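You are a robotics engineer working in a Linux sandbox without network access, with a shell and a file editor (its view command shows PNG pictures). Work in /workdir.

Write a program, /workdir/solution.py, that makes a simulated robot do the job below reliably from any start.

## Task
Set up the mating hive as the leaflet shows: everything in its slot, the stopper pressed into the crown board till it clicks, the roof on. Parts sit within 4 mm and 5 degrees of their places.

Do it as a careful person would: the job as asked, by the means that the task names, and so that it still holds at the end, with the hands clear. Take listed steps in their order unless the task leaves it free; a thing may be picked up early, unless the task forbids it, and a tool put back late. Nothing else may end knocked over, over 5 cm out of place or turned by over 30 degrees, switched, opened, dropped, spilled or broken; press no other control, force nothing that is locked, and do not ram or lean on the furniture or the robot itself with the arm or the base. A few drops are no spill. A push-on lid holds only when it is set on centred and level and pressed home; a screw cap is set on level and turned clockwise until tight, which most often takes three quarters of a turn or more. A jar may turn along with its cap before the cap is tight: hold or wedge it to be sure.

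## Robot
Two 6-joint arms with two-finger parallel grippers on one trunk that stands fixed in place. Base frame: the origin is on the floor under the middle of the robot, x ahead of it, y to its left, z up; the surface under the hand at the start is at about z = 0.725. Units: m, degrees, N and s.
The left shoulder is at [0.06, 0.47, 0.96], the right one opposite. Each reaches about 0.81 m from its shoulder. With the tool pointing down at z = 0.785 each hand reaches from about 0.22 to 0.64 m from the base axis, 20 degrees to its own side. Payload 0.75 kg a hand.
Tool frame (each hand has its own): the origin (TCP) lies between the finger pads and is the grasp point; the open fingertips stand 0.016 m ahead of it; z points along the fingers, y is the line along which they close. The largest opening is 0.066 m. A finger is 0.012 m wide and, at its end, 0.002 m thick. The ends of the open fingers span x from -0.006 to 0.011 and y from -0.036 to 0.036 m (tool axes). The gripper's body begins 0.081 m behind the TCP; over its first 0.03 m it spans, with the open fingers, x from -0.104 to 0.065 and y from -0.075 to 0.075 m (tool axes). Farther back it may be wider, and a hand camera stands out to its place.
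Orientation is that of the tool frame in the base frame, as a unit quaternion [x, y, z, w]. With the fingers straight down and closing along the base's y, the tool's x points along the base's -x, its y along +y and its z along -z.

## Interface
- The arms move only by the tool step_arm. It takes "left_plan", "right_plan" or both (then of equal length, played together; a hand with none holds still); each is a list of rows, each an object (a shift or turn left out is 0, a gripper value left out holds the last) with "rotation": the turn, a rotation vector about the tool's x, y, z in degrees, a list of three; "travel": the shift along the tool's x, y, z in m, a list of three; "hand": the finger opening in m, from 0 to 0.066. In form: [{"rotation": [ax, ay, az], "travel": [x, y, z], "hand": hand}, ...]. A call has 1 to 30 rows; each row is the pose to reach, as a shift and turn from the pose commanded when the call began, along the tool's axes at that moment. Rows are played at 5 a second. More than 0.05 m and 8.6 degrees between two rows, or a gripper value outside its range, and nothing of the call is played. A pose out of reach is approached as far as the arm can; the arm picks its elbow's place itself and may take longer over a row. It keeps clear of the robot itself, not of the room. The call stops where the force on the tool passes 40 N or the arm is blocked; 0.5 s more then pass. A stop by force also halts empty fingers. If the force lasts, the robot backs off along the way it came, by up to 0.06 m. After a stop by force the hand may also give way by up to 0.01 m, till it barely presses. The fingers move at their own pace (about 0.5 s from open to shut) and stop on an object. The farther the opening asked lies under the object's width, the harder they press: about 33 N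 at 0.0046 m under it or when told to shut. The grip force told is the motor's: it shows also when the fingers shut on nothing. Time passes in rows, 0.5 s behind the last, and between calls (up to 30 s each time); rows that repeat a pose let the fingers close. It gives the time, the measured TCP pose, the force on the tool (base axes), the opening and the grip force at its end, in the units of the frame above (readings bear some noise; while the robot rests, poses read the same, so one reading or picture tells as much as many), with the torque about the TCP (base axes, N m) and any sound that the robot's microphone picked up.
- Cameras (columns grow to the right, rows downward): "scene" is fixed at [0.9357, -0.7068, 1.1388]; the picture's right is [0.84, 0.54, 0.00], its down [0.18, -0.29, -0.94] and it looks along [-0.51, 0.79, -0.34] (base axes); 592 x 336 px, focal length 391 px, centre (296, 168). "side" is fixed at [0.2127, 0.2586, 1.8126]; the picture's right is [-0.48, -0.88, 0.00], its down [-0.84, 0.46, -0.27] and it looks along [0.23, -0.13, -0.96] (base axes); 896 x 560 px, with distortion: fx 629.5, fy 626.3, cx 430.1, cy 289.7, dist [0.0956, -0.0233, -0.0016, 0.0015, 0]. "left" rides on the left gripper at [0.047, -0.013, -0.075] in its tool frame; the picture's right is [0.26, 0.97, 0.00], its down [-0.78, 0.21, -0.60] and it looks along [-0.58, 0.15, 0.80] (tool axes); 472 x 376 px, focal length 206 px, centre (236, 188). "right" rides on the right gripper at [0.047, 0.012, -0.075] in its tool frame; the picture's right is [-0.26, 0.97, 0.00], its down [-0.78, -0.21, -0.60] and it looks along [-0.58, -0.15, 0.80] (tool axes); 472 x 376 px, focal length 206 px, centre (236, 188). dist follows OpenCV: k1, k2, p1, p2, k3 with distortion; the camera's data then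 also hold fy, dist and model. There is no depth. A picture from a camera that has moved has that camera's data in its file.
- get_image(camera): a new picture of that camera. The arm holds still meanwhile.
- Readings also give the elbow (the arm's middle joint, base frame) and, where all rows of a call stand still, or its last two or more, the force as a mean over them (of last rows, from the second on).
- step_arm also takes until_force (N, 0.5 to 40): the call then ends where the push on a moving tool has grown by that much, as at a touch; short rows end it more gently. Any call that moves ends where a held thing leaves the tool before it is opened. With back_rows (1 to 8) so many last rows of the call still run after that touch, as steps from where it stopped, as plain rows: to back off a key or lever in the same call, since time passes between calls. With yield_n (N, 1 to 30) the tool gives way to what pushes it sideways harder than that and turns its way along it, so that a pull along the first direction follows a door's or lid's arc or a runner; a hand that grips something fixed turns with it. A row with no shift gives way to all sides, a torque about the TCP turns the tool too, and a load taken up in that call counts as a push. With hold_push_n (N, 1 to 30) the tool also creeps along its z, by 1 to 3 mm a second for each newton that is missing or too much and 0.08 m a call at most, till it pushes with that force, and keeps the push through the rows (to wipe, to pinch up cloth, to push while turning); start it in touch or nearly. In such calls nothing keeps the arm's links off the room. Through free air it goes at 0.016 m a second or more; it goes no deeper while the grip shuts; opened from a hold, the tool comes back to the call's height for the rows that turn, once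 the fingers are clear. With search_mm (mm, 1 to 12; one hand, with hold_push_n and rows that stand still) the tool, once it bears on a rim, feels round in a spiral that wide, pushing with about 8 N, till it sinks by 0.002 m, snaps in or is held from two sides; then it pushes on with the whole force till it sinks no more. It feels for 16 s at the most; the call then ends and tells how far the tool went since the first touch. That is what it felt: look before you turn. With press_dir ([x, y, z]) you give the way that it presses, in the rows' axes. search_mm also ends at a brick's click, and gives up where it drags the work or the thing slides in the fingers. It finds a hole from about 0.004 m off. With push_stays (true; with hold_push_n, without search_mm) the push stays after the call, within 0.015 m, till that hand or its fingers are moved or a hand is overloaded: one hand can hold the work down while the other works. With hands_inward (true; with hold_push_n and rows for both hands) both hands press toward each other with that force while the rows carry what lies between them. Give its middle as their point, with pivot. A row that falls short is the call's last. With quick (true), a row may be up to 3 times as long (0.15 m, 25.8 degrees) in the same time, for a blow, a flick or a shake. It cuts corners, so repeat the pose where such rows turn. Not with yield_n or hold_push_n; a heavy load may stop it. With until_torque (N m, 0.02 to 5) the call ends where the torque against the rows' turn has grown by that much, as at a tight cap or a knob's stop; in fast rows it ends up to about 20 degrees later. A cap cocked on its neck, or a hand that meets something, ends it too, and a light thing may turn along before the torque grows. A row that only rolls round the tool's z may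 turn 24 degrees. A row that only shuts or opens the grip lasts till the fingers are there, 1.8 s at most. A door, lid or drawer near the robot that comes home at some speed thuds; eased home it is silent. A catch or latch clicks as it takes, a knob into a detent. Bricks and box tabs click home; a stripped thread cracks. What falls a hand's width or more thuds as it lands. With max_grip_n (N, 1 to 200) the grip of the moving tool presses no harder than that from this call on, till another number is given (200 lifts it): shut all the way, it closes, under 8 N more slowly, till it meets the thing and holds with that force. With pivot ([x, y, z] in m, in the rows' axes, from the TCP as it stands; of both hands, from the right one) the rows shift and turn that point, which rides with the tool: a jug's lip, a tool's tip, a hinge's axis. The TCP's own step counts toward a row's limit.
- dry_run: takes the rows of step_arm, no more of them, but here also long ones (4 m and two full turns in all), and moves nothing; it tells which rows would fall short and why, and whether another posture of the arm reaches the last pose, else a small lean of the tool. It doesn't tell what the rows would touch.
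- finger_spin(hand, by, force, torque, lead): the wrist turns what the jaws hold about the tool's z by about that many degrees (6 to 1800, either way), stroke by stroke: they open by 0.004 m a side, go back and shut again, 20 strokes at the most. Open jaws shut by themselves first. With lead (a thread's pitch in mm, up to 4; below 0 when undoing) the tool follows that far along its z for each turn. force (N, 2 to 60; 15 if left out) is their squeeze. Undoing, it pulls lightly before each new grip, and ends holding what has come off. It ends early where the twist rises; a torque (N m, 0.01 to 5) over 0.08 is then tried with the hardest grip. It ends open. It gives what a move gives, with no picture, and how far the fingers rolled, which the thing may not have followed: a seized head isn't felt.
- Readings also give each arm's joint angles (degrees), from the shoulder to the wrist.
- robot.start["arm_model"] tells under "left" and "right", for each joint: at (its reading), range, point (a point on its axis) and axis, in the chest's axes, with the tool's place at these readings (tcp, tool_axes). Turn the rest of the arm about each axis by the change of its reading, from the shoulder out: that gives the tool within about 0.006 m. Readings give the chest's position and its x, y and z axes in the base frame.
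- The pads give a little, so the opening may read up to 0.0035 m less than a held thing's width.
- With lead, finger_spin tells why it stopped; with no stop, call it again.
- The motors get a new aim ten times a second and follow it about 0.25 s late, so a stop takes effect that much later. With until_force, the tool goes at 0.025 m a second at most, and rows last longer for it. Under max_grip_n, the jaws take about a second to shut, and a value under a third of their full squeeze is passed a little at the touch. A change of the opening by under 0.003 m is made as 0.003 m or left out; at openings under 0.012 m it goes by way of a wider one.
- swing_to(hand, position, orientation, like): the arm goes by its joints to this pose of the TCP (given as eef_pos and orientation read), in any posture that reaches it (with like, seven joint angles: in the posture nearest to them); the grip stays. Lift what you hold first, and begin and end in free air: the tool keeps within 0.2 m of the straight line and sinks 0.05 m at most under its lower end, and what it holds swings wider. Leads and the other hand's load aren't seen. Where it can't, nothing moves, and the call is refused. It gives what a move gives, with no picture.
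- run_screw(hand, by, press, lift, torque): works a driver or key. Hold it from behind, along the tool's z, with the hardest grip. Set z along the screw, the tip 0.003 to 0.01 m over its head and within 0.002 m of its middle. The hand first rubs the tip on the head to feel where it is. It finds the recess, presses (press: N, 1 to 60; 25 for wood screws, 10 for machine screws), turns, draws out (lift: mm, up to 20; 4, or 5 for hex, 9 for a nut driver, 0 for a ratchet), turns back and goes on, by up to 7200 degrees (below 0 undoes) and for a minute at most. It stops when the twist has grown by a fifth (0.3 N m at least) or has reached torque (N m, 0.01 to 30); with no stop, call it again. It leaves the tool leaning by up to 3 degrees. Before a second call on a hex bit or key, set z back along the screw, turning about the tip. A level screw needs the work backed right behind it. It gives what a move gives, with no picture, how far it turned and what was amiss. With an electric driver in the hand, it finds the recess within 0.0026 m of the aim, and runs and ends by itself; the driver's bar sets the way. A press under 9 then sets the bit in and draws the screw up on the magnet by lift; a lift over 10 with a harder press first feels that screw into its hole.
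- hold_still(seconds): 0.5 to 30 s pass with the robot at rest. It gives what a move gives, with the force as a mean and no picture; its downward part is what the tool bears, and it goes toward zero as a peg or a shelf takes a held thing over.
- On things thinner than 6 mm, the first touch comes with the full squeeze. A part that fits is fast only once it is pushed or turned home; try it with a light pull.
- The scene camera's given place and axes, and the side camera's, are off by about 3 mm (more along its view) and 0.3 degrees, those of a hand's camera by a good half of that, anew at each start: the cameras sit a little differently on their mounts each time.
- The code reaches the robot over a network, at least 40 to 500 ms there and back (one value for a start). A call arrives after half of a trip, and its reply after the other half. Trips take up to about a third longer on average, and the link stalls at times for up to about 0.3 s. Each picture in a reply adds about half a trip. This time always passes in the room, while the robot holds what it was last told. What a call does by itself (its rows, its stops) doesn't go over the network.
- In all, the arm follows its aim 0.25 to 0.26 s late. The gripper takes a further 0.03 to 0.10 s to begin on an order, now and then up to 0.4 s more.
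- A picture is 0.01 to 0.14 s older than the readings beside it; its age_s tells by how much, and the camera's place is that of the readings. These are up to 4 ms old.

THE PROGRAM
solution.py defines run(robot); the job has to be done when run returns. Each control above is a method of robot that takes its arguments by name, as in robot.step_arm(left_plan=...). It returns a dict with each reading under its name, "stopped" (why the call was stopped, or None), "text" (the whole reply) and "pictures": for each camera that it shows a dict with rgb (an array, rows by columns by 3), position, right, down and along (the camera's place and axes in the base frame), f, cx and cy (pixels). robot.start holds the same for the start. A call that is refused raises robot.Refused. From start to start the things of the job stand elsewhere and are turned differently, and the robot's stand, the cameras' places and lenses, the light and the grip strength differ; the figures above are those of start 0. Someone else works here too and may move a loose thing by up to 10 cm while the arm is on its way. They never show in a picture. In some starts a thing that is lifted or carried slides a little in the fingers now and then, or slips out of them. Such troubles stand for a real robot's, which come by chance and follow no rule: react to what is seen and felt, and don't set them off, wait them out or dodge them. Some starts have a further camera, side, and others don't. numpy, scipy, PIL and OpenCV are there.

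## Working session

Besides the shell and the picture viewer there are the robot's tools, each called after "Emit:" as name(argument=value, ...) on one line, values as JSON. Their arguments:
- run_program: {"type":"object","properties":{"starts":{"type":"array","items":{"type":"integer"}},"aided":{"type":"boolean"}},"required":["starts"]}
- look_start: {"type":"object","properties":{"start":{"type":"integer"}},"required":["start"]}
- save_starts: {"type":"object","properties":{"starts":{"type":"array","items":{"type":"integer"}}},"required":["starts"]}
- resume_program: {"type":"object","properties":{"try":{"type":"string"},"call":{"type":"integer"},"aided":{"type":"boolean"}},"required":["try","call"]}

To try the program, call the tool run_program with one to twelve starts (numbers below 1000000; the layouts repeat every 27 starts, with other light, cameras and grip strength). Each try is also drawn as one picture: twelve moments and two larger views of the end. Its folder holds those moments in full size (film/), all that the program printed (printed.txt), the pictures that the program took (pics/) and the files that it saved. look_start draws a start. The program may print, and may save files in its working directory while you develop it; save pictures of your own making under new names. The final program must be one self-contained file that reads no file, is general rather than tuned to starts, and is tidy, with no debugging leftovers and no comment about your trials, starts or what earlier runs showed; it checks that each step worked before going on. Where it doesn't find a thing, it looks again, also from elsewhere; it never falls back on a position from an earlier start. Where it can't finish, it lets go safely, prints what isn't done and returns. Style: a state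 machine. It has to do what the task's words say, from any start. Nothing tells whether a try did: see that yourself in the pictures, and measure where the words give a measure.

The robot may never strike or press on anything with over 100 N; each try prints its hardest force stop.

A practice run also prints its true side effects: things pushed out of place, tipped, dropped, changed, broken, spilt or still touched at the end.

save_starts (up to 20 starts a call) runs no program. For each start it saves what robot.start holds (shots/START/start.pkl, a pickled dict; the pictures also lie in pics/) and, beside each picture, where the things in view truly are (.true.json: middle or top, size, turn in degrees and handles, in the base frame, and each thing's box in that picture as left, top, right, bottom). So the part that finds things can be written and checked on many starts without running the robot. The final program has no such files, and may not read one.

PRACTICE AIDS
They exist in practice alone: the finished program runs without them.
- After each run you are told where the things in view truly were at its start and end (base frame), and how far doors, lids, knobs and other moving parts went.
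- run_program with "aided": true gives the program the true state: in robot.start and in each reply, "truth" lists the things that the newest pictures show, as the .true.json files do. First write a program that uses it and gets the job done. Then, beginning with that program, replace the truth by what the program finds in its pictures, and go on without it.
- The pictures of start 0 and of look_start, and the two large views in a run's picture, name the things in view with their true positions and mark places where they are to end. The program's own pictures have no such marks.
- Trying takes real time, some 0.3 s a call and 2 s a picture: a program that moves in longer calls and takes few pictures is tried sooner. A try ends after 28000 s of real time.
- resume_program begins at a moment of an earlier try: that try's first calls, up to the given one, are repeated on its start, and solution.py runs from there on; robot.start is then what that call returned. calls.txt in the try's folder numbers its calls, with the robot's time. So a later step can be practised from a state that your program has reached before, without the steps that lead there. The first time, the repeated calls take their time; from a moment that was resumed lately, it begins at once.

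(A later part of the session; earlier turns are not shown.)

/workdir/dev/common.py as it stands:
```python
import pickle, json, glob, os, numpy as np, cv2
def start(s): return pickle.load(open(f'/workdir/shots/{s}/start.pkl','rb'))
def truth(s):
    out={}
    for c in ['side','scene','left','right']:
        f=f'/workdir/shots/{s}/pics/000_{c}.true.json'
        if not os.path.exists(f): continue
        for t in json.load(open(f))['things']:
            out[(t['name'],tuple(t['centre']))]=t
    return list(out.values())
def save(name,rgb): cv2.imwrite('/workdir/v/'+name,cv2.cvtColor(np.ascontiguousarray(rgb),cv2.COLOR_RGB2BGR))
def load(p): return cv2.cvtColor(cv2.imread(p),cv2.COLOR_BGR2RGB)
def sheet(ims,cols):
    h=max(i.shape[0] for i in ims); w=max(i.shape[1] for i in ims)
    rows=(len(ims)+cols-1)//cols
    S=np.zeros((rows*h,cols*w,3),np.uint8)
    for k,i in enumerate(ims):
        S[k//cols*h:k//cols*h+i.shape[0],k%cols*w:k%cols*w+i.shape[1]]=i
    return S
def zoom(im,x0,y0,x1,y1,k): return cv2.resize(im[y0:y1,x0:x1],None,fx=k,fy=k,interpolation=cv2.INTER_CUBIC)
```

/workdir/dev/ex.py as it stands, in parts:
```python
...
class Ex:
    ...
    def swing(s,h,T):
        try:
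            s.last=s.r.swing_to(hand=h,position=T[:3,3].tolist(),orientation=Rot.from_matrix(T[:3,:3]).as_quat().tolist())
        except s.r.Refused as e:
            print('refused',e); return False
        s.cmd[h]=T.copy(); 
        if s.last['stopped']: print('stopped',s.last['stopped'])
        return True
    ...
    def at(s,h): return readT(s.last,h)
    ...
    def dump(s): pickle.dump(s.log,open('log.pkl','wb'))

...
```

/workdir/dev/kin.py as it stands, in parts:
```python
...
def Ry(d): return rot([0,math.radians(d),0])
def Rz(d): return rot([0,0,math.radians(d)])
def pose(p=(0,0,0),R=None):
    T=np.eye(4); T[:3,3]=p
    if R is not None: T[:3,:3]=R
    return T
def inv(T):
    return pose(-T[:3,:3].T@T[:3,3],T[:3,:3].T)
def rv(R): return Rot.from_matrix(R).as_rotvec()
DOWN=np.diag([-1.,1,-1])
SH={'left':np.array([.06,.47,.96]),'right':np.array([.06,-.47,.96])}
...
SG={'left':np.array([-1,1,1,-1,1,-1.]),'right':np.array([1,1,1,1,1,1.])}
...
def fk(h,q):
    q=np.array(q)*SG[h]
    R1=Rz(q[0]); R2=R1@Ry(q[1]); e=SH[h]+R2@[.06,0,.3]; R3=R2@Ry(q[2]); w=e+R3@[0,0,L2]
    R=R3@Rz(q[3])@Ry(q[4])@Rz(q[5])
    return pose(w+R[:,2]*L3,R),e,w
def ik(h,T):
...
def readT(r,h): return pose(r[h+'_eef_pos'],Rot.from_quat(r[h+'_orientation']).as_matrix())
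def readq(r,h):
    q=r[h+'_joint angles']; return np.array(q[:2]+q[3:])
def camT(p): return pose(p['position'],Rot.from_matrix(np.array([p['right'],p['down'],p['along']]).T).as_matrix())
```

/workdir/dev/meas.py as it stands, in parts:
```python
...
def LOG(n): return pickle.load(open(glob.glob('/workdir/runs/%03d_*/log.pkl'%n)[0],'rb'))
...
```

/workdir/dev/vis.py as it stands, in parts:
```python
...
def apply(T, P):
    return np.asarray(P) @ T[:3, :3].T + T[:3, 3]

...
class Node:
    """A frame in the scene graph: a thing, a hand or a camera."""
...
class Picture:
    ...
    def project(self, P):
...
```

```bash
cd /workdir/dev; cat > j2.py <<'EOF'
from kin import *
import pickle,sys
from scipy.optimize import least_squares
np.set_printoptions(precision=2,suppress=True,linewidth=200)
def qest(r,h,off=np.zeros(3)):
    T=readT(r,h); q0=readq(r,h); C=pose(np.array(r['chest position'])-[0,0,.96]*0,None)
    def f(q):
        F,e,w=fk(h,q); F=F@pose(off)
        return np.r_[(q-q0)/.03,(F[:3,3]-T[:3,3])/1e-4,(e-r[h+'_elbow'])/1e-4,np.degrees(rv(F[:3,:3]@T[:3,:3].T))/.035]
    s=least_squares(f,q0,method='lm'); return s.x,s.fun
D=[]
for run in('010_start19','010_start9'):
    L=pickle.load(open(f'../runs/{run}/log.pkl','rb'))
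    for h in('left','right'):
        prev=None; R=[];E=[]
        for tag,cmd,r in L:
            q,res=qest(r,h); R.append(res); qs=ik(h,cmd[h])
            F,e,w=fk(h,readq(r,h)); E.append(np.r_[(inv(F)@readT(r,h))[:3,3]*1000,(r[h+'_elbow']-e)*1000,(np.array(r['chest position'])-[0,0,.96])*1000])
            if not qs: prev=None; continue
            qc=min(qs,key=lambda x:np.abs(x-q).max())
            if prev is not None and tag=='move': D.append((run,h,q,qc,prev[0],prev[1],r[h+'_ft_force']))
            prev=q,qc
        print(run,h,np.std(R,0),'\n',np.mean(E,0),np.std(E,0))
pickle.dump(D,open('j2.pkl','wb'))
EOF
python j2.py; python -c "import matplotlib" 
```

```text
Traceback (most recent call last):
  File "/workdir/dev/j2.py", line 17, in <module>
    q,res=qest(r,h); R.append(res); qs=ik(h,cmd[h])
          ~~~~^^^^^
  File "/workdir/dev/j2.py", line 6, in qest
    T=readT(r,h); q0=readq(r,h); C=pose(np.array(r['chest position'])-[0,0,.96]*0,None)
                                        ~~~~~~~~~~~~~~~~~~~~~~~~~~~~~^~~~~~~~~~~~
ValueError: operands could not be broadcast together with shapes (3,) (0,) 
Traceback (most recent call last):
  File "<string>", line 1, in <module>
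    import matplotlib
ModuleNotFoundError: No module named 'matplotlib'
```

```bash
cd /workdir/dev; sed -i "s/; C=pose(np.array(r\['chest position'\])-\[0,0,.96\]\*0,None)//" j2.py; python j2.py
```

```text
010_start19 left [0.96 1.2  0.94 0.83 0.76 0.66 0.93 0.77 0.96 2.15 2.88 3.1  1.19 1.1  0.96] 
 [ 0.22  0.06 -0.05 -0.39  0.14 -0.01 -0.1  -0.1   0.1 ] [0.29 0.35 0.26 0.32 0.35 0.33 0.   0.   0.  ]
010_start19 right [0.89 1.22 0.92 0.82 0.88 0.68 0.88 0.81 0.95 2.19 2.96 3.19 1.08 1.15 0.93] 
 [ 0.24  0.07 -0.02 -0.34 -0.2   0.11 -0.1  -0.1   0.1 ] [0.25 0.34 0.27 0.33 0.35 0.36 0.   0.   0.  ]
010_start9 left [0.91 1.15 1.03 0.86 0.82 0.64 0.9  0.75 1.   2.03 2.8  2.8  1.18 1.07 0.88] 
 [ 0.16  0.08 -0.02 -0.45  0.11  0.12  0.1  -0.1   0.1 ] [0.3  0.36 0.28 0.32 0.32 0.32 0.   0.   0.  ]
010_start9 right [0.91 1.24 1.   0.83 0.77 0.69 0.94 0.88 1.07 2.15 2.8  2.85 1.1  1.18 0.89] 
 [ 0.19  0.17 -0.03 -0.42 -0.11  0.09  0.1  -0.1   0.1 ] [0.28 0.35 0.26 0.35 0.33 0.31 0.   0.   0.  ]
```

```bash
cd /workdir/dev; sed -i "s#(e-r\[h+'_elbow'\])/1e-4#(e-r[h+'_elbow'])/5e-4#" j2.py; python j2.py >/dev/null; cat > j3.py <<'EOF'
from kin import *
import pickle,cv2
np.set_printoptions(precision=2,suppress=True,linewidth=200)
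D=pickle.load(open('j2.pkl','rb'))
im=np.full((900,1350,3),255,np.uint8)
for j in range(6):
    ox,oy=j%3*450+225,j//3*450+225
    cv2.line(im,(ox-210,oy),(ox+210,oy),(0,0,0)); cv2.line(im,(ox,oy-210),(ox,oy+210),(0,0,0))
    for k in(-2,-1,1,2): cv2.line(im,(ox-210,oy-k*80),(ox+210,oy-k*80),(200,200,200))
    for run,h,q,qc,q0,qc0,F in D:
        s=SG[h][j]; x=np.clip((q[j]-q0[j])*s*40,-215,215); y=(q[j]-qc[j])*s*80
        cv2.circle(im,(int(ox+x),int(oy-y)),2,{'010_start19left':(255,0,0),'010_start19right':(0,0,255),'010_start9left':(0,160,0),'010_start9right':(0,160,255)}[run+h],-1)
cv2.imwrite('../v/a.png',im)
EOF
python j3.py
```

```text
(no output)
```

View /workdir/v/a.png

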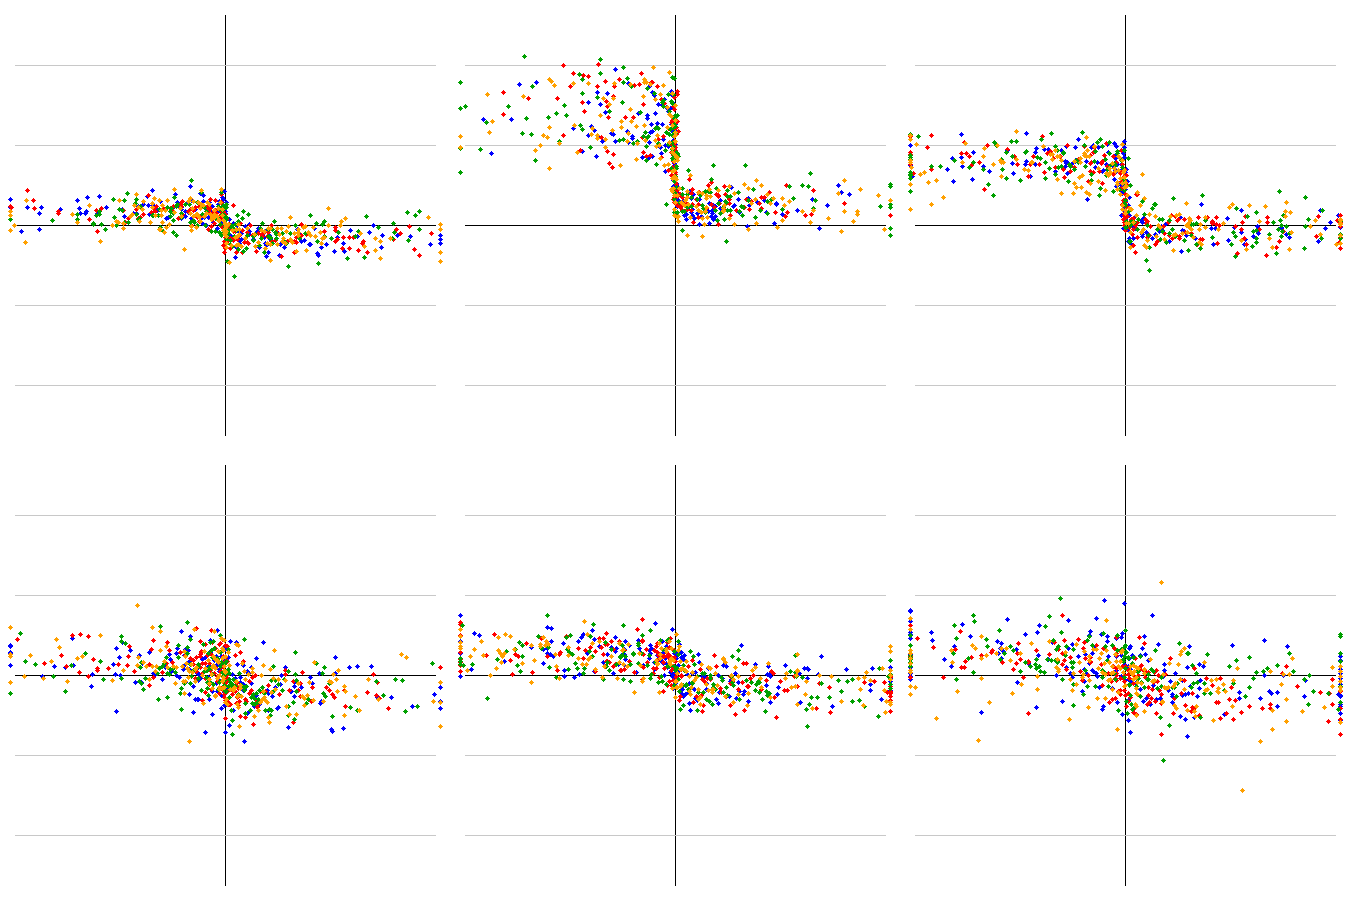

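```bash
cd /workdir/dev; cat > j4.py <<'EOF'
from kin import *
import pickle,cv2
np.set_printoptions(precision=3,suppress=True,linewidth=200)
D=pickle.load(open('j2.pkl','rb'))
for j in range(6):
    for sg in(1,-1):
        X=[];Y=[];G=[];Q=[]
        for i,(run,h,q,qc,q0,qc0,F) in enumerate(D):
            s=SG[h][j]; d=(q[j]-q0[j])*s
            if d*sg<.2: continue
            T,e,w=fk(h,q); qq=q*SG[h]; R1=Rz(qq[0]); R3=R1@Ry(qq[1]+qq[2])
            ax,p=[([0,0,1],SH[h]),(R1[:,1],SH[h]),(R1[:,1],e),(R3[:,2],w),((R3@Rz(qq[3]))[:,1],w),(T[:3,2],w)][j]
            lev=lambda P:np.cross(P-p,[0,0,-1])@ax
            X.append([1,abs(d)]+([lev(e)] if j==1 else [])+([lev(w)] if j in(1,2) else [])+([lev(w+T[:3,2]*.1)] if j in(1,2,3,4) else [])); Y.append((q[j]-qc[j])*s); G.append((run,h,i//12)); Q.append(qc[j]*s)
        X=np.array(X);Y=np.array(Y); c=np.linalg.lstsq(X,Y,rcond=None)[0]; r=Y-X@c
        same=[r[k]*r[k+1] for k in range(len(r)-1) if G[k]==G[k+1]]
        Q=np.array(Q); P=np.geomspace(.05,30,20000); A=np.array([abs((r*np.exp(2j*np.pi*Q/p)).mean())*2 for p in P])
        print(j,sg,len(Y),c,'sd %.3f'%r.std(),'corr %.2f'%(np.mean(same)/r.var()),'period %.4f amp %.3f'%(P[A.argmax()],A.max()))
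EOF
python j4.py
```

```text
0 1 256 [-0.143 -0.001] sd 0.134 corr 0.07 period 0.0956 amp 0.047
0 -1 265 [ 0.161 -0.003] sd 0.127 corr 0.02 period 0.0903 amp 0.046
1 1 229 [ 0.112  0.003  1.15  -0.121  0.254] sd 0.134 corr 0.07 period 0.3116 amp 0.049
1 -1 217 [ 0.216  0.015  1.93  -0.005  2.817] sd 0.140 corr -0.04 period 1.1830 amp 0.060
2 1 265 [-0.373 -0.002  0.441  0.777] sd 0.168 corr 0.03 period 0.0930 amp 0.059
2 -1 265 [ 0.167 -0.003  0.582  1.625] sd 0.181 corr -0.02 period 0.0957 amp 0.067
3 1 257 [-0.157 -0.01   6.051] sd 0.183 corr -0.02 period 0.0569 amp 0.063
3 -1 275 [0.084 0.019 6.036] sd 0.194 corr 0.08 period 0.0796 amp 0.065
4 1 283 [-0.107 -0.004  1.326] sd 0.182 corr 0.04 period 0.0838 amp 0.069
4 -1 296 [0.2   0.015 2.225] sd 0.172 corr 0.00 period 0.2401 amp 0.058
5 1 301 [-0.11  -0.009] sd 0.282 corr 0.04 period 0.2412 amp 0.098
5 -1 290 [0.146 0.015] sd 0.269 corr 0.05 period 0.1548 amp 0.106
```

```bash
cd /workdir/dev; cat >> j4.py <<'EOF'
        sz=np.array([np.linalg.norm((fk(h,qc)[0]-fk(h,qc0)[0])[:3,3]) for (run,h,q,qc,q0,qc0,F) in D if (q[j]-q0[j])*SG[h][j]*sg>=.2])
        print('    by joint move',[round(r[(X[:,1]>a)&(X[:,1]<b)].std(),3) for a,b in((.2,.6),(.6,1.5),(1.5,3),(3,30))],'by tool move',[round(r[(sz>a)&(sz<b)].std(),3) for a,b in((0,.007),(.007,.015),(.015,.025),(.025,1))])
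EOF
python j4.py | sed 's/np.float64//g'
```

```text
0 1 256 [-0.143 -0.001] sd 0.134 corr 0.07 period 0.0956 amp 0.047
    by joint move [(0.154), (0.105), (0.131), (0.148)] by tool move [(0.187), (0.112), (0.115), (0.147)]
0 -1 265 [ 0.161 -0.003] sd 0.127 corr 0.02 period 0.0903 amp 0.046
    by joint move [(0.113), (0.135), (0.12), (0.136)] by tool move [(0.096), (0.137), (0.124), (0.122)]
1 1 229 [ 0.112  0.003  1.15  -0.121  0.254] sd 0.134 corr 0.07 period 0.3116 amp 0.049
    by joint move [(0.133), (0.126), (0.128), (0.156)] by tool move [(0.092), (0.125), (0.135), (0.145)]
1 -1 217 [ 0.216  0.015  1.93  -0.005  2.817] sd 0.140 corr -0.04 period 1.1830 amp 0.060
    by joint move [(0.168), (0.128), (0.131), (0.134)] by tool move [(0.151), (0.12), (0.117), (0.165)]
2 1 265 [-0.373 -0.002  0.441  0.777] sd 0.168 corr 0.03 period 0.0930 amp 0.059
    by joint move [(0.198), (0.158), (0.151), (0.164)] by tool move [(0.213), (0.169), (0.138), (0.17)]
2 -1 265 [ 0.167 -0.003  0.582  1.625] sd 0.181 corr -0.02 period 0.0957 amp 0.067
    by joint move [(0.147), (0.188), (0.146), (0.209)] by tool move [(0.17), (0.163), (0.167), (0.199)]
3 1 257 [-0.157 -0.01   6.051] sd 0.183 corr -0.02 period 0.0569 amp 0.063
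    by joint move [(0.211), (0.161), (0.179), (0.175)] by tool move [(0.199), (0.201), (0.172), (0.167)]
3 -1 275 [0.084 0.019 6.036] sd 0.194 corr 0.08 period 0.0796 amp 0.065
    by joint move [(0.197), (0.197), (0.192), (0.183)] by tool move [(0.32), (0.17), (0.177), (0.171)]
4 1 283 [-0.107 -0.004  1.326] sd 0.182 corr 0.04 period 0.0838 amp 0.069
    by joint move [(0.194), (0.161), (0.176), (0.194)] by tool move [(0.192), (0.177), (0.167), (0.195)]
4 -1 296 [0.2   0.015 2.225] sd 0.172 corr 0.00 period 0.2401 amp 0.058
    by joint move [(0.167), (0.169), (0.171), (0.176)] by tool move [(0.165), (0.148), (0.168), (0.195)]
5 1 301 [-0.11  -0.009] sd 0.282 corr 0.04 period 0.2412 amp 0.098
    by joint move [(0.229), (0.31), (0.287), (0.272)] by tool move [(0.397), (0.244), (0.272), (0.253)]
5 -1 290 [0.146 0.015] sd 0.269 corr 0.05 period 0.1548 amp 0.106
    by joint move [(0.267), (0.243), (0.258), (0.29)] by tool move [(0.298), (0.288), (0.245), (0.246)]
```

```bash
cd /workdir; cat > solution.py <<'EOF'
import sys; sys.path.insert(0,'/workdir/dev')
from ex import *
np.set_printoptions(precision=2,suppress=True,linewidth=200)
def run(robot):
    e=Ex(robot); H=('left','right')
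    def both(G,fr):
        P={}
        for h in H:
            D=inv(e.cmd[h])@G[h]; v=np.degrees(rv(D[:3,:3]))
            P[h+'_plan']=[{'travel':(D[:3,3]*f).tolist(),'rotation':(v*f).tolist()} for f in fr]
            e.cmd[h]=G[h]
        e.last=robot.step_arm(**P)
    B={h:pose([.45,.2*s,.92],Rz(-35*s)@DOWN) for h,s in zip(H,(1,-1))}
    A={h:pose([.0,-.012*s,.015])@B[h] for h,s in zip(H,(1,-1))}
    for h in H: e.swing(h,B[h])
    for name,fr in dict(one=[1],four=[.25,.5,.75,1,1],slow=np.arange(1,21)/20,ease=[.4,.7,.85,.93,.97,.99,1],hold=[1]*8).items():
        E=[]
        for k in range(8):
            both(A,[.5,1]); both(B,fr)
            E.append(np.concatenate([np.r_[(e.at(h)-B[h])[:3,3]*1000,np.degrees(rv(e.at(h)[:3,:3]@B[h][:3,:3].T))] for h in H]))
        print(name,np.mean(E,0),'\n   sd',np.std(E,0))
        if name=='four': print(np.array(E))
EOF
```

```text
(no output)
```

Emit:
run_program(starts=[19], aided=true)

```text
start 19: the program ran to its end; ended at 149 s after 82 calls; force stops 0; side effects: none; picture: runs/011_start19/film.png
truly, at the start (base frame, m): mating hive middle [0.389, 0.005, 0.784], turned -13.0 degrees; fondant feeder middle [0.337, -0.197, 0.773], turned -84.0 degrees; comb frame middle [0.504, -0.181, 0.781], turned -93.0 degrees; comb frame middle [0.502, -0.225, 0.781], turned -93.0 degrees; comb frame middle [0.5, -0.269, 0.781], turned -93.0 degrees; comb frame middle [0.498, -0.313, 0.781], turned -93.0 degrees; queen excluder middle [0.496, -0.353, 0.786], turned -93.0 degrees; entrance slide middle [0.514, -0.42, 0.73], turned 157.0 degrees; crown board middle [0.464, 0.268, 0.736], turned -92.0 degrees; hive roof middle [0.294, 0.303, 0.758], turned -97.0 degrees; stopper middle [0.327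, -0.472, 0.736], turned -54.0 degrees; slide holder middle [0.31, -0.3, 0.741], turned 0.0 degrees; frame holder middle [0.5, -0.265, 0.738], turned -93.0 degrees
truly, at the end (base frame, m): mating hive middle [0.389, 0.005, 0.784], turned -13.0 degrees; fondant feeder middle [0.337, -0.197, 0.773], turned -84.0 degrees; comb frame middle [0.504, -0.181, 0.781], turned -93.0 degrees; comb frame middle [0.502, -0.225, 0.781], turned -93.0 degrees; comb frame middle [0.5, -0.269, 0.781], turned -93.0 degrees; comb frame middle [0.498, -0.313, 0.781], turned -93.0 degrees; queen excluder middle [0.496, -0.353, 0.786], turned -93.0 degrees; entrance slide middle [0.514, -0.42, 0.73], turned 157.0 degrees; crown board middle [0.464, 0.268, 0.736], turned -92.0 degrees; hive roof middle [0.294, 0.303, 0.758], turned -97.0 degrees; stopper middle [0.327, -0.472, 0.736], turned -54.0 degrees; frame holder middle [0.5, -0.265, 0.738], turned -93.0 degrees; slide holder middle [0.31, -0.3, 0.741], turned 0.0 degrees; leaflet middle [0.678, 0.074, 0.858], turned -88.0 degrees
one [ -1.91   0.94 -13.66   1.04   1.48   0.29  -1.58  -0.12  -7.91  -0.79   0.97   0.02] 
   sd [0.34 0.42 1.36 0.08 0.12 0.1  0.24 0.58 0.54 0.03 0.09 0.  ]
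four [ -2.06  -0.1  -11.2    0.89   1.28   0.1   -2.03   0.19  -8.78  -0.81   1.04   0.13] 
   sd [0.4  0.41 0.67 0.02 0.08 0.04 0.16 0.34 0.45 0.01 0.05 0.05]
[[ -1.6    0.9  -11.7    0.92   1.39   0.09  -2.1    0.6   -7.9   -0.78   0.96   0.06]
 [ -2.3   -0.4  -11.7    0.89   1.28   0.09  -2.3    0.4   -8.7   -0.82   1.06   0.06]
 [ -2.2   -0.2  -11.1    0.89   1.28   0.09  -2.    -0.4   -9.3   -0.82   1.06   0.17]
 [ -2.8   -0.1  -12.3    0.92   1.39   0.09  -2.1    0.    -9.1   -0.82   1.06   0.17]
 [ -1.9   -0.4  -11.     0.85   1.17   0.09  -1.8   -0.2   -8.5   -0.82   1.06   0.17]
 [ -1.9    0.   -10.8    0.89   1.28   0.2   -2.1    0.6   -8.9   -0.82   1.06   0.06]
 [ -2.3   -0.1  -11.1    0.89   1.28   0.09  -2.     0.2   -9.3   -0.82   1.06   0.17]
 [ -1.5   -0.5   -9.9    0.85   1.17   0.09  -1.8    0.3   -8.5   -0.78   0.96   0.17]]
slow [ -2.41  -0.39 -10.13   0.84   1.19   0.09  -2.33   0.56  -9.08  -0.88   0.93   0.13] 
   sd [0.36 0.28 0.45 0.06 0.08 0.   0.2  0.17 0.29 0.04 0.01 0.05]
ease [-2.26 -0.5  -9.35  0.76  1.11  0.09 -2.1   0.31 -9.09 -0.9   0.95  0.15] 
   sd [0.23 0.41 0.49 0.07 0.06 0.   0.26 0.08 0.47 0.01 0.05 0.04]
hold [-1.73  0.44 -9.23  0.72  1.09  0.18 -1.96 -0.52 -9.19 -0.89  0.93  0.02] 
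   sd [0.5  0.45 0.69 0.05 0.05 0.04 0.45 0.34 0.3  0.01 0.04 0.  ]
```

```bash
cd /workdir; cat > solution.py <<'EOF'
import sys; sys.path.insert(0,'/workdir/dev')
from ex import *
np.set_printoptions(precision=2,suppress=True,linewidth=200)
def run(robot):
    e=Ex(robot); H=('left','right')
    def both(G,fr):
        P={}
        for h in H:
            D=inv(e.cmd[h])@G[h]; v=np.degrees(rv(D[:3,:3]))
            P[h+'_plan']=[{'travel':(D[:3,3]*f).tolist(),'rotation':(v*f).tolist()} for f in fr]
            e.cmd[h]=G[h]
        e.last=robot.step_arm(**P)
    B={h:pose([.55,.47*s,.95],DOWN) for h,s in zip(H,(1,-1))}
    for h in H: e.swing(h,B[h])
    q=ik('left',B['left'])[0]; out=[]
    for rep,(fr,st) in enumerate((([1,1],1),([1,1],1),([.3,.6,.8,.9,1,1],1),([1,1],3))):
        E=[]
        for k in range(-3,24,st):
            d=k*.15 if k>=0 else k*.5
            both({'left':fk('left',q+[-d,0,0,0,0,0])[0],'right':pose([0,d*.0085,0])@B['right']},fr if k>-3 else [.25,.5,.75,1])
            if k>=0: E.append([(inv(e.cmd[h])@e.at(h))[1,3]*1000 for h in H])
        out.append(np.array(E))
    for j in(0,1):
        for E in out: print(E[:,j].round(1))
EOF
```

```text
(no output)
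```

Emit:
run_program(starts=[19], aided=true)

```text
start 19: the program ran to its end; ended at 134 s after 92 calls; force stops 0; side effects: none; picture: runs/012_start19/film.png
truly, at the start (base frame, m): mating hive middle [0.389, 0.005, 0.784], turned -13.0 degrees; fondant feeder middle [0.337, -0.197, 0.773], turned -84.0 degrees; comb frame middle [0.504, -0.181, 0.781], turned -93.0 degrees; comb frame middle [0.502, -0.225, 0.781], turned -93.0 degrees; comb frame middle [0.5, -0.269, 0.781], turned -93.0 degrees; comb frame middle [0.498, -0.313, 0.781], turned -93.0 degrees; queen excluder middle [0.496, -0.353, 0.786], turned -93.0 degrees; entrance slide middle [0.514, -0.42, 0.73], turned 157.0 degrees; crown board middle [0.464, 0.268, 0.736], turned -92.0 degrees; hive roof middle [0.294, 0.303, 0.758], turned -97.0 degrees; stopper middle [0.327, -0.472, 0.736], turned -54.0 degrees; slide holder middle [0.31, -0.3, 0.741], turned 0.0 degrees; frame holder middle [0.5, -0.265, 0.738], turned -93.0 degrees
truly, at the end (base frame, m): mating hive middle [0.389, 0.005, 0.784], turned -13.0 degrees; fondant feeder middle [0.337, -0.197, 0.773], turned -84.0 degrees; comb frame middle [0.504, -0.181, 0.781], turned -93.0 degrees; comb frame middle [0.502, -0.225, 0.781], turned -93.0 degrees; comb frame middle [0.5, -0.269, 0.781], turned -93.0 degrees; comb frame middle [0.498, -0.313, 0.781], turned -93.0 degrees; queen excluder middle [0.496, -0.353, 0.786], turned -93.0 degrees; entrance slide middle [0.514, -0.42, 0.73], turned 157.0 degrees; crown board middle [0.464, 0.268, 0.736], turned -92.0 degrees; hive roof middle [0.294, 0.303, 0.758], turned -97.0 degrees; stopper middle [0.327, -0.472, 0.736], turned -54.0 degrees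; frame holder middle [0.5, -0.265, 0.738], turned -93.0 degrees; syrup bottle middle [0.79, -0.53, 0.855], turned -78.0 degrees; water pot middle [0.801, 0.549, 0.79], turned 60.0 degrees; slide holder middle [0.31, -0.3, 0.741], turned 0.0 degrees
[-1.5 -1.1 -1.2 -1.3 -2.2 -1.5 -2.3  0.1 -1.2 -1.  -1.1 -1.1 -1.2 -1.3 -0.5 -0.9 -0.8 -1.9 -1.4 -1.4 -1.4 -0.7 -1.6 -0.5]
[-1.5 -0.7 -0.5 -0.3 -0.2  0.1 -0.8  0.5 -0.2 -1.2 -0.9 -1.2 -1.4 -1.3 -1.3 -1.4 -1.7 -1.4 -1.1 -1.1 -1.2 -1.1 -1.2 -1.5]
[-1.4 -1.3 -1.5 -1.4 -1.6  0.8  0.  -0.  -0.4 -1.  -1.2 -1.1 -1.1 -1.3 -0.5 -1.  -1.1 -1.1 -0.7 -0.3 -0.4 -0.4 -0.9 -1. ]
[ 0.1  0.3 -0.7 -0.7 -0.3 -1.8 -1.  -0.2]
[-0.4 -1.2 -1.2 -1.1 -1.1 -1.2 -0.9 -2.  -1.5 -1.2 -1.6 -1.  -0.7 -0.2 -1.3 -1.7 -0.9 -2.1 -1.9 -1.1 -1.1 -0.8 -0.9 -0.5]
[-0.7 -0.9 -1.  -0.5 -0.9 -1.2 -1.4 -0.8 -0.9 -0.5 -1.5 -1.  -0.7 -0.2 -1.4 -0.6 -0.1 -0.7 -0.5 -0.3 -0.3 -1.5 -0.9 -1. ]
[-0.7 -0.2 -0.7 -0.7 -0.3 -0.6 -0.5 -1.1 -1.2 -0.8 -0.8 -0.5 -0.8 -0.8 -0.5 -0.8 -0.4 -0.1 -0.9 -0.6 -0.7 -0.3  0.  -0.6]
[ 1.   0.4  0.5 -0.6  0.5 -0.  -0.2 -0.4]
```

```bash
cd /workdir/dev; python -c "
from meas2 import *
L=LOG(6)
for i,l in enumerate(L): print(i,l['cam'],l['tag'],l['read']['left_width'],l['read']['right_width'])
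save('a.png',sheet([L[i]['pic']['rgb'] for i in range(18,34)],4))
save('b.png',sheet([L[i]['pic']['rgb'] for i in range(34,len(L))],3))
"; sed -n '/def fmask/,/^def LOG/p' meas.py; grep -n "def LOG" -A3 meas.py
```

```text
0 left matinghive_-90_80_130 0.066 0.066
1 left matinghive_-90_65_130 0.066 0.066
2 left matinghive_-90_50_130 0.066 0.066
3 left matinghive_-90_35_150 0.066 0.066
4 left matinghive_-130_45_130 0.066 0.066
5 left matinghive_-50_45_130 0.066 0.066
6 left matinghive_-30_30_190 0.066 0.066
7 left matinghive_-165_55_130 0.066 0.066
8 left matinghive_-15_55_170 0.066 0.066
9 left matinghive_-165_70_100 0.066 0.066
10 left matinghive_-15_70_150 0.066 0.066
11 left leaflet_-90_35_200 0.066 0.066
12 left leaflet_-90_35_180 0.066 0.066
13 left leaflet_-90_35_200 0.066 0.066
14 left leaflet_-90_35_180 0.066 0.066
15 left leaflet_-90_35_200 0.066 0.066
16 left leaflet_-90_35_200 0.066 0.066
17 left leaflet_-90_35_200 0.066 0.066
18 left grip0 0.066 0.066
19 left grip0 0.066 0.0182
20 right w18 0.066 0.0182
21 left grip45 0.066 0.066
22 left grip45 0.066 0.0182
23 right w18 0.066 0.0182
24 left grip90 0.066 0.066
25 left grip90 0.066 0.0177
26 right w18 0.066 0.0177
27 left grip-90 0.066 0.066
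28 left grip-90 0.066 0.0182
29 right w18 0.066 0.0182
30 right w66 0.066 0.066
31 right w60 0.066 0.0601
32 right w50 0.066 0.0499
33 right w40 0.066 0.04
34 right w30 0.066 0.0299
35 right w25 0.066 0.025
36 right w18 0.066 0.0179
37 right w14 0.066 0.014
38 right w4 0.066 0.0039
39 right w0 0.066 0.0
def fmask(cam):
    m=np.zeros((376,472),np.uint8)
    A=[(0,232),(172,150),(186,175),(140,376),(0,376)]; Bq=[(298,117),(472,124),(472,376),(415,376),(298,145)]
    if cam in('left','right'):
        for p in (A,Bq):
            p=np.array(p)
            if cam=='left': p[:,0]=472-p[:,0]
            cv2.fillPoly(m,[p],1)
    return m
class V:
    def __init__(s,l,W):
        s.pic=l['pic']; s.cam=l['cam']; s.l=l; X=inv(camT(s.pic))@W; X[:3,3]*=1000; s.X=X; s.X0=X.copy(); s.W=W
        s.im=cv2.GaussianBlur(s.pic['rgb'].astype(np.float32),(0,0),.7); s.m=fmask(s.cam)
        if s.cam not in('left','right'): s.m=np.zeros(s.im.shape[:2],np.uint8)
    def sel(s,B,idx):
        P=pts(B,idx); uv,z=proj(s.pic,s.X,P); h,w=s.m.shape
        ok=(z>20)&(uv[:,0]>3)&(uv[:,0]<w-4)&(uv[:,1]>3)&(uv[:,1]<h-4)
        ok[ok]=s.m[uv[ok,1].astype(int),uv[ok,0].astype(int)]==0
        ok[ok]=vis(B,P[ok],inv(s.X)[:3,3]); i=idx[ok]; uv=uv[ok]
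        t=proj(s.pic,s.X,P[ok]+.1*np.eye(3)[i[:,1].astype(int)])[0]-uv; t/=np.linalg.norm(t,axis=1)[:,None]+1e-12
        return i,uv,np.c_[-t[:,1],t[:,0]]
    def grad(s,p,n):
        a=(p+.7*n).astype(np.float32); b=(p-.7*n).astype(np.float32)
        f=lambda q:cv2.remap(s.im,q[...,0],q[...,1],cv2.INTER_CUBIC,borderMode=cv2.BORDER_REPLICATE)
        A,Bb=f(a),f(b); return np.linalg.norm(A-Bb,axis=-1)
    def coarse(s,B,idx,R=30):
        i,uv,n=s.sel(B,idx); k=slice(None,None,max(1,len(i)//400)); uv=uv[k]; n=n[k]
        g=np.mgrid[-R:R+1:1.5,-R:R+1:1.5].reshape(2,-1).T
        sc=np.minimum(s.grad(uv[None]+g[:,None],n[None]),25).mean(1); d=g[sc.argmax()]
        c=(uv.mean(0)-[s.pic['cx'],s.pic['cy']])/s.pic['f']; a=np.r_[c,1]; b=np.r_[c+d/s.pic['f'],1]
        s.X=pose(R=Rot.align_vectors([b/np.linalg.norm(b)],[a/np.linalg.norm(a)])[0].as_matrix())@s.X
    def match(s,B,idx,R):
        i,uv,n=s.sel(B,idx); t=np.arange(-R,R+.01,.25)
        if not len(i): s.M=(i,uv,n,np.zeros(0)); return
        g=s.grad(uv[:,None]+t[None,:,None]*n[:,None],n[:,None])
        pk=np.zeros_like(g,bool); pk[:,1:-1]=(g[:,1:-1]>=g[:,:-2])&(g[:,1:-1]>g[:,2:])
        w=pk*np.minimum(g,40)*np.exp(-.5*(t/(R/1.7))**2); j=w.argmax(1); ww=g[np.arange(len(j)),j]*pk[np.arange(len(j)),j]
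        ok=ww>9; s.M=(i[ok],(uv+t[j][:,None]*n)[ok],n[ok],np.minimum(ww[ok]/30,1))
    def res(s,B,d):
        i,uv,n,w=s.M
        if not len(i): return np.zeros(0)
        return ((proj(s.pic,s.upd(d),pts(B,i))[0]-uv)*n).sum(1)*w
    def upd(s,d): return pose(d[:3],rot(np.radians(d[3:])))@s.X
    def fit(s,B,idx,Rs=(10,7,5,3,2,2)):
        for R in Rs:
            s.match(B,idx,R)
            r=least_squares(lambda d:np.r_[s.res(B,d),d[:3]*.2,d[3:]*.3],np.zeros(6),loss='cauchy',f_scale=R/4,max_nfev=8); s.X=s.upd(r.x)
        e=s.res(B,np.zeros(6)); return len(e),np.median(np.abs(e)) if len(e) else 9
    def draw(s,B,idx,k=2,crop=None):
        i,uv,n=s.sel(B,idx); im=cv2.resize(s.pic['rgb'],None,fx=k,fy=k,interpolation=cv2.INTER_CUBIC)
        for p in ((uv+.5)*k-.5): cv2.circle(im,(int(p[0]*8),int(p[1]*8)),4,(255,0,255),-1,cv2.LINE_AA,3)
        if crop is not None: im=im[int(crop[1]*k):int(crop[3]*k),int(crop[0]*k):int(crop[2]*k)]
        return im
def bundle(model,p,free,views,step=1.5,Rs=(3,2,2,1.5)):
    for R in Rs:
        B=model(p); idx=real(B,edges(B,step))
        for v in views: v.match(B,idx,R)
        x0=np.array([p[k] for k in free],float); n=len(free)
        for it in range(4):
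            H=np.zeros((n+6*len(views),)*2); g=np.zeros(len(H)); B=model(p)
            Bs=[model({**p,k:p[k]+.01}) for k in free]
            for j,v in enumerate(views):
                r=v.res(B,np.zeros(6)); J=np.array([(v.res(b,np.zeros(6))-r)/.01 for b in Bs]+[(v.res(B,e*.01)-r)/.01 for e in np.eye(6)]).T
                w=1/(1+(r/(R/4))**2); ii=np.r_[np.arange(n),n+6*j+np.arange(6)]
                H[np.ix_(ii,ii)]+=J.T@(J*w[:,None]); g[ii]+=J.T@(r*w)
            d=-np.linalg.solve(H+np.eye(len(H))*.3,g)
            for k,x in zip(free,d): p[k]+=x
            for j,v in enumerate(views): v.X=v.upd(d[n+6*j:n+6*j+6])
    print({k:round(float(p[k]),2) for k in free})
    return p
def LOG(n): return pickle.load(open(glob.glob('/workdir/runs/%03d_*/log.pkl'%n)[0],'rb'))
115:def LOG(n): return pickle.load(open(glob.glob('/workdir/runs/%03d_*/log.pkl'%n)[0],'rb'))
116-def hive(p):
117-    L,W,H,t,l,zl,zn,fl=[p[k] for k in 'L W H t l zl zn fl'.split()]
118-    a,b=L-t,W-t; B=[]
```

View /workdir/v/a.png

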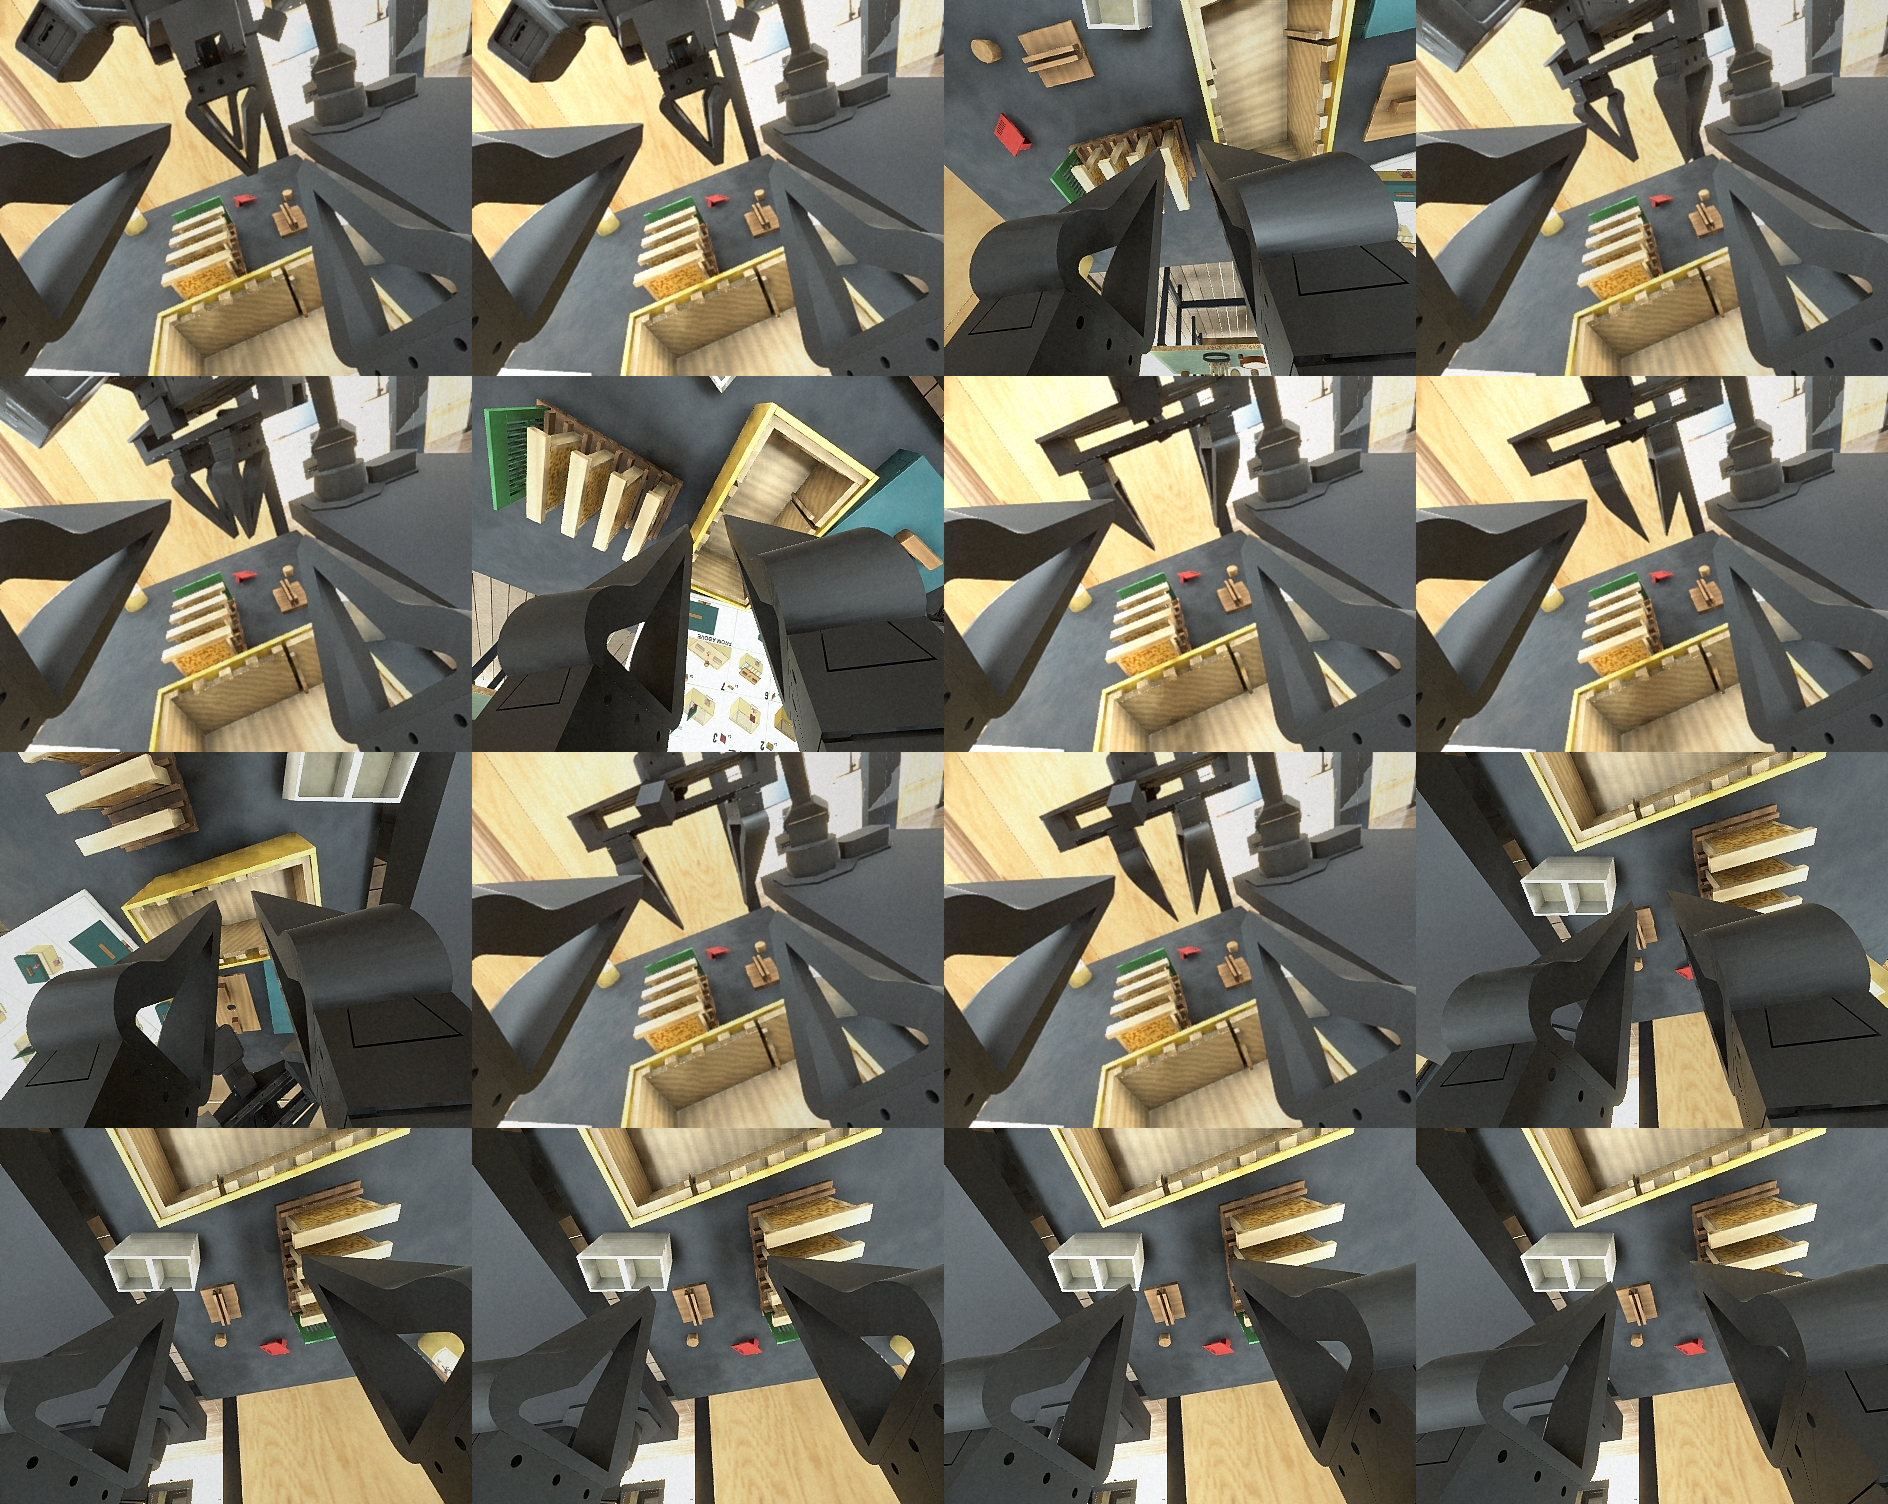

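View /workdir/v/b.png

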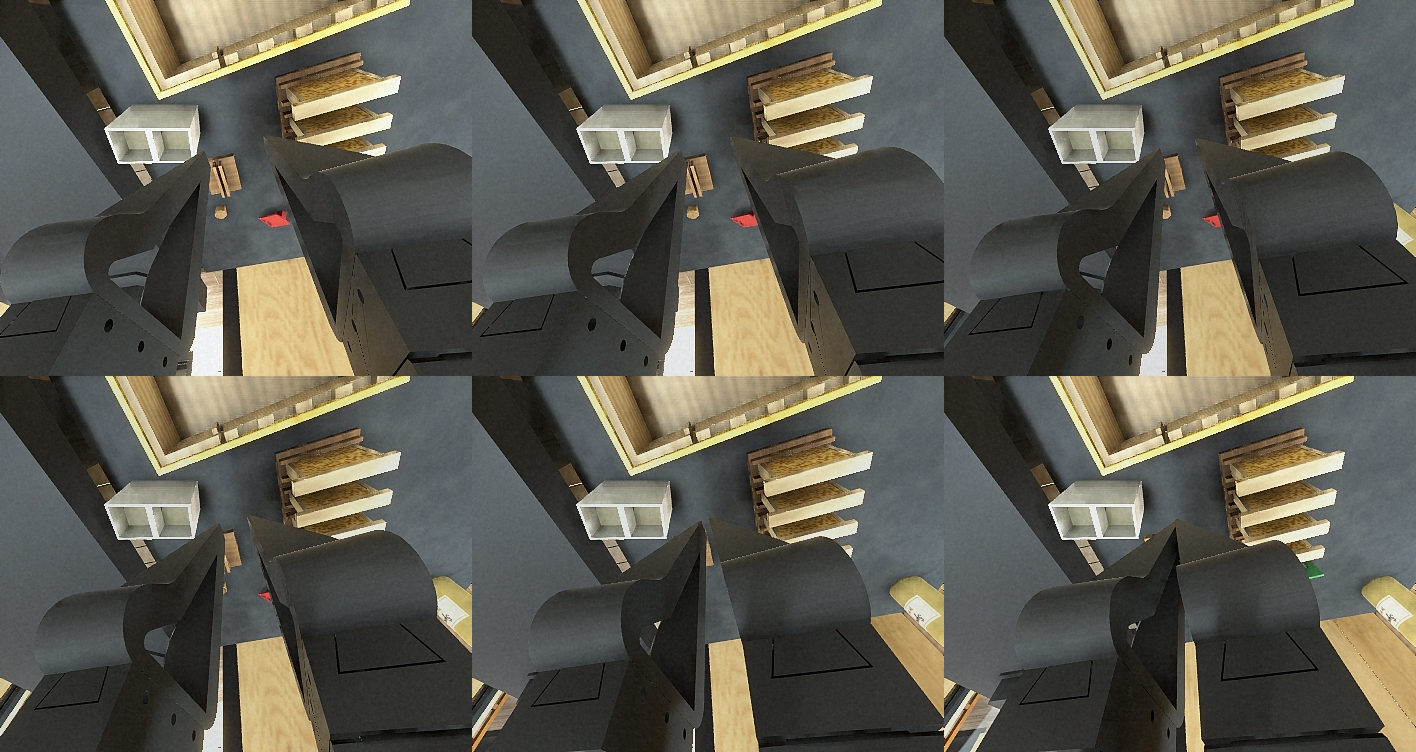

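```bash
cd /workdir/dev; cat > f1.py <<'EOF'
from meas2 import *
L=LOG(6)
def g(im):
    im=(255*(im/255.)**.55).astype(np.uint8); im=cv2.resize(im,None,fx=2,fy=2,interpolation=cv2.INTER_CUBIC)
    for x in range(0,472,50): cv2.line(im,(2*x,0),(2*x,12),(255,0,0)); cv2.putText(im,str(x),(2*x+2,24),0,.45,(255,0,0))
    return im
# sections: z, x0, x1, y0 (inner), y1 (outer)
SEC=[(16,1,8,0,2.5),(-5,-6,14,0,9),(-30,-17,22,1,15),(-42,-24,28,1,20),(-55,-24,26,1,20),(-81,-22,18,1,20)]
import sys
if len(sys.argv)>1: SEC=eval(sys.argv[1])
def draw(im,pic,T,w):
    p=Picture(pic,Node('c',camT(pic)))
    for s in(1,-1):
        R=[np.array([(x,s*(w*500+y),z) for x,y in((x0,y0),(x1,y0),(x1,y1),(x0,y1))])/1000 for z,x0,x1,y0,y1 in SEC]
        U=[(p.project(apply(T,r))*2+.5).astype(np.int32) for r in R]
        for k,u in enumerate(U):
            cv2.polylines(im,[u],True,(255,0,255),1,cv2.LINE_AA)
            if k:
                for a,b in zip(u,U[k-1]): cv2.line(im,tuple(a.tolist()),tuple(b.tolist()),(0,255,0),1,cv2.LINE_AA)
    return im
ims=[draw(g(L[i]['pic']['rgb']),L[i]['pic'],readT(L[i]['read'],'right'),L[i]['read']['right_width'])[160:] for i in(30,33,36,39)]
save('a.png',sheet(ims,2))
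EOF
python f1.py
```

```text
(no output)
```

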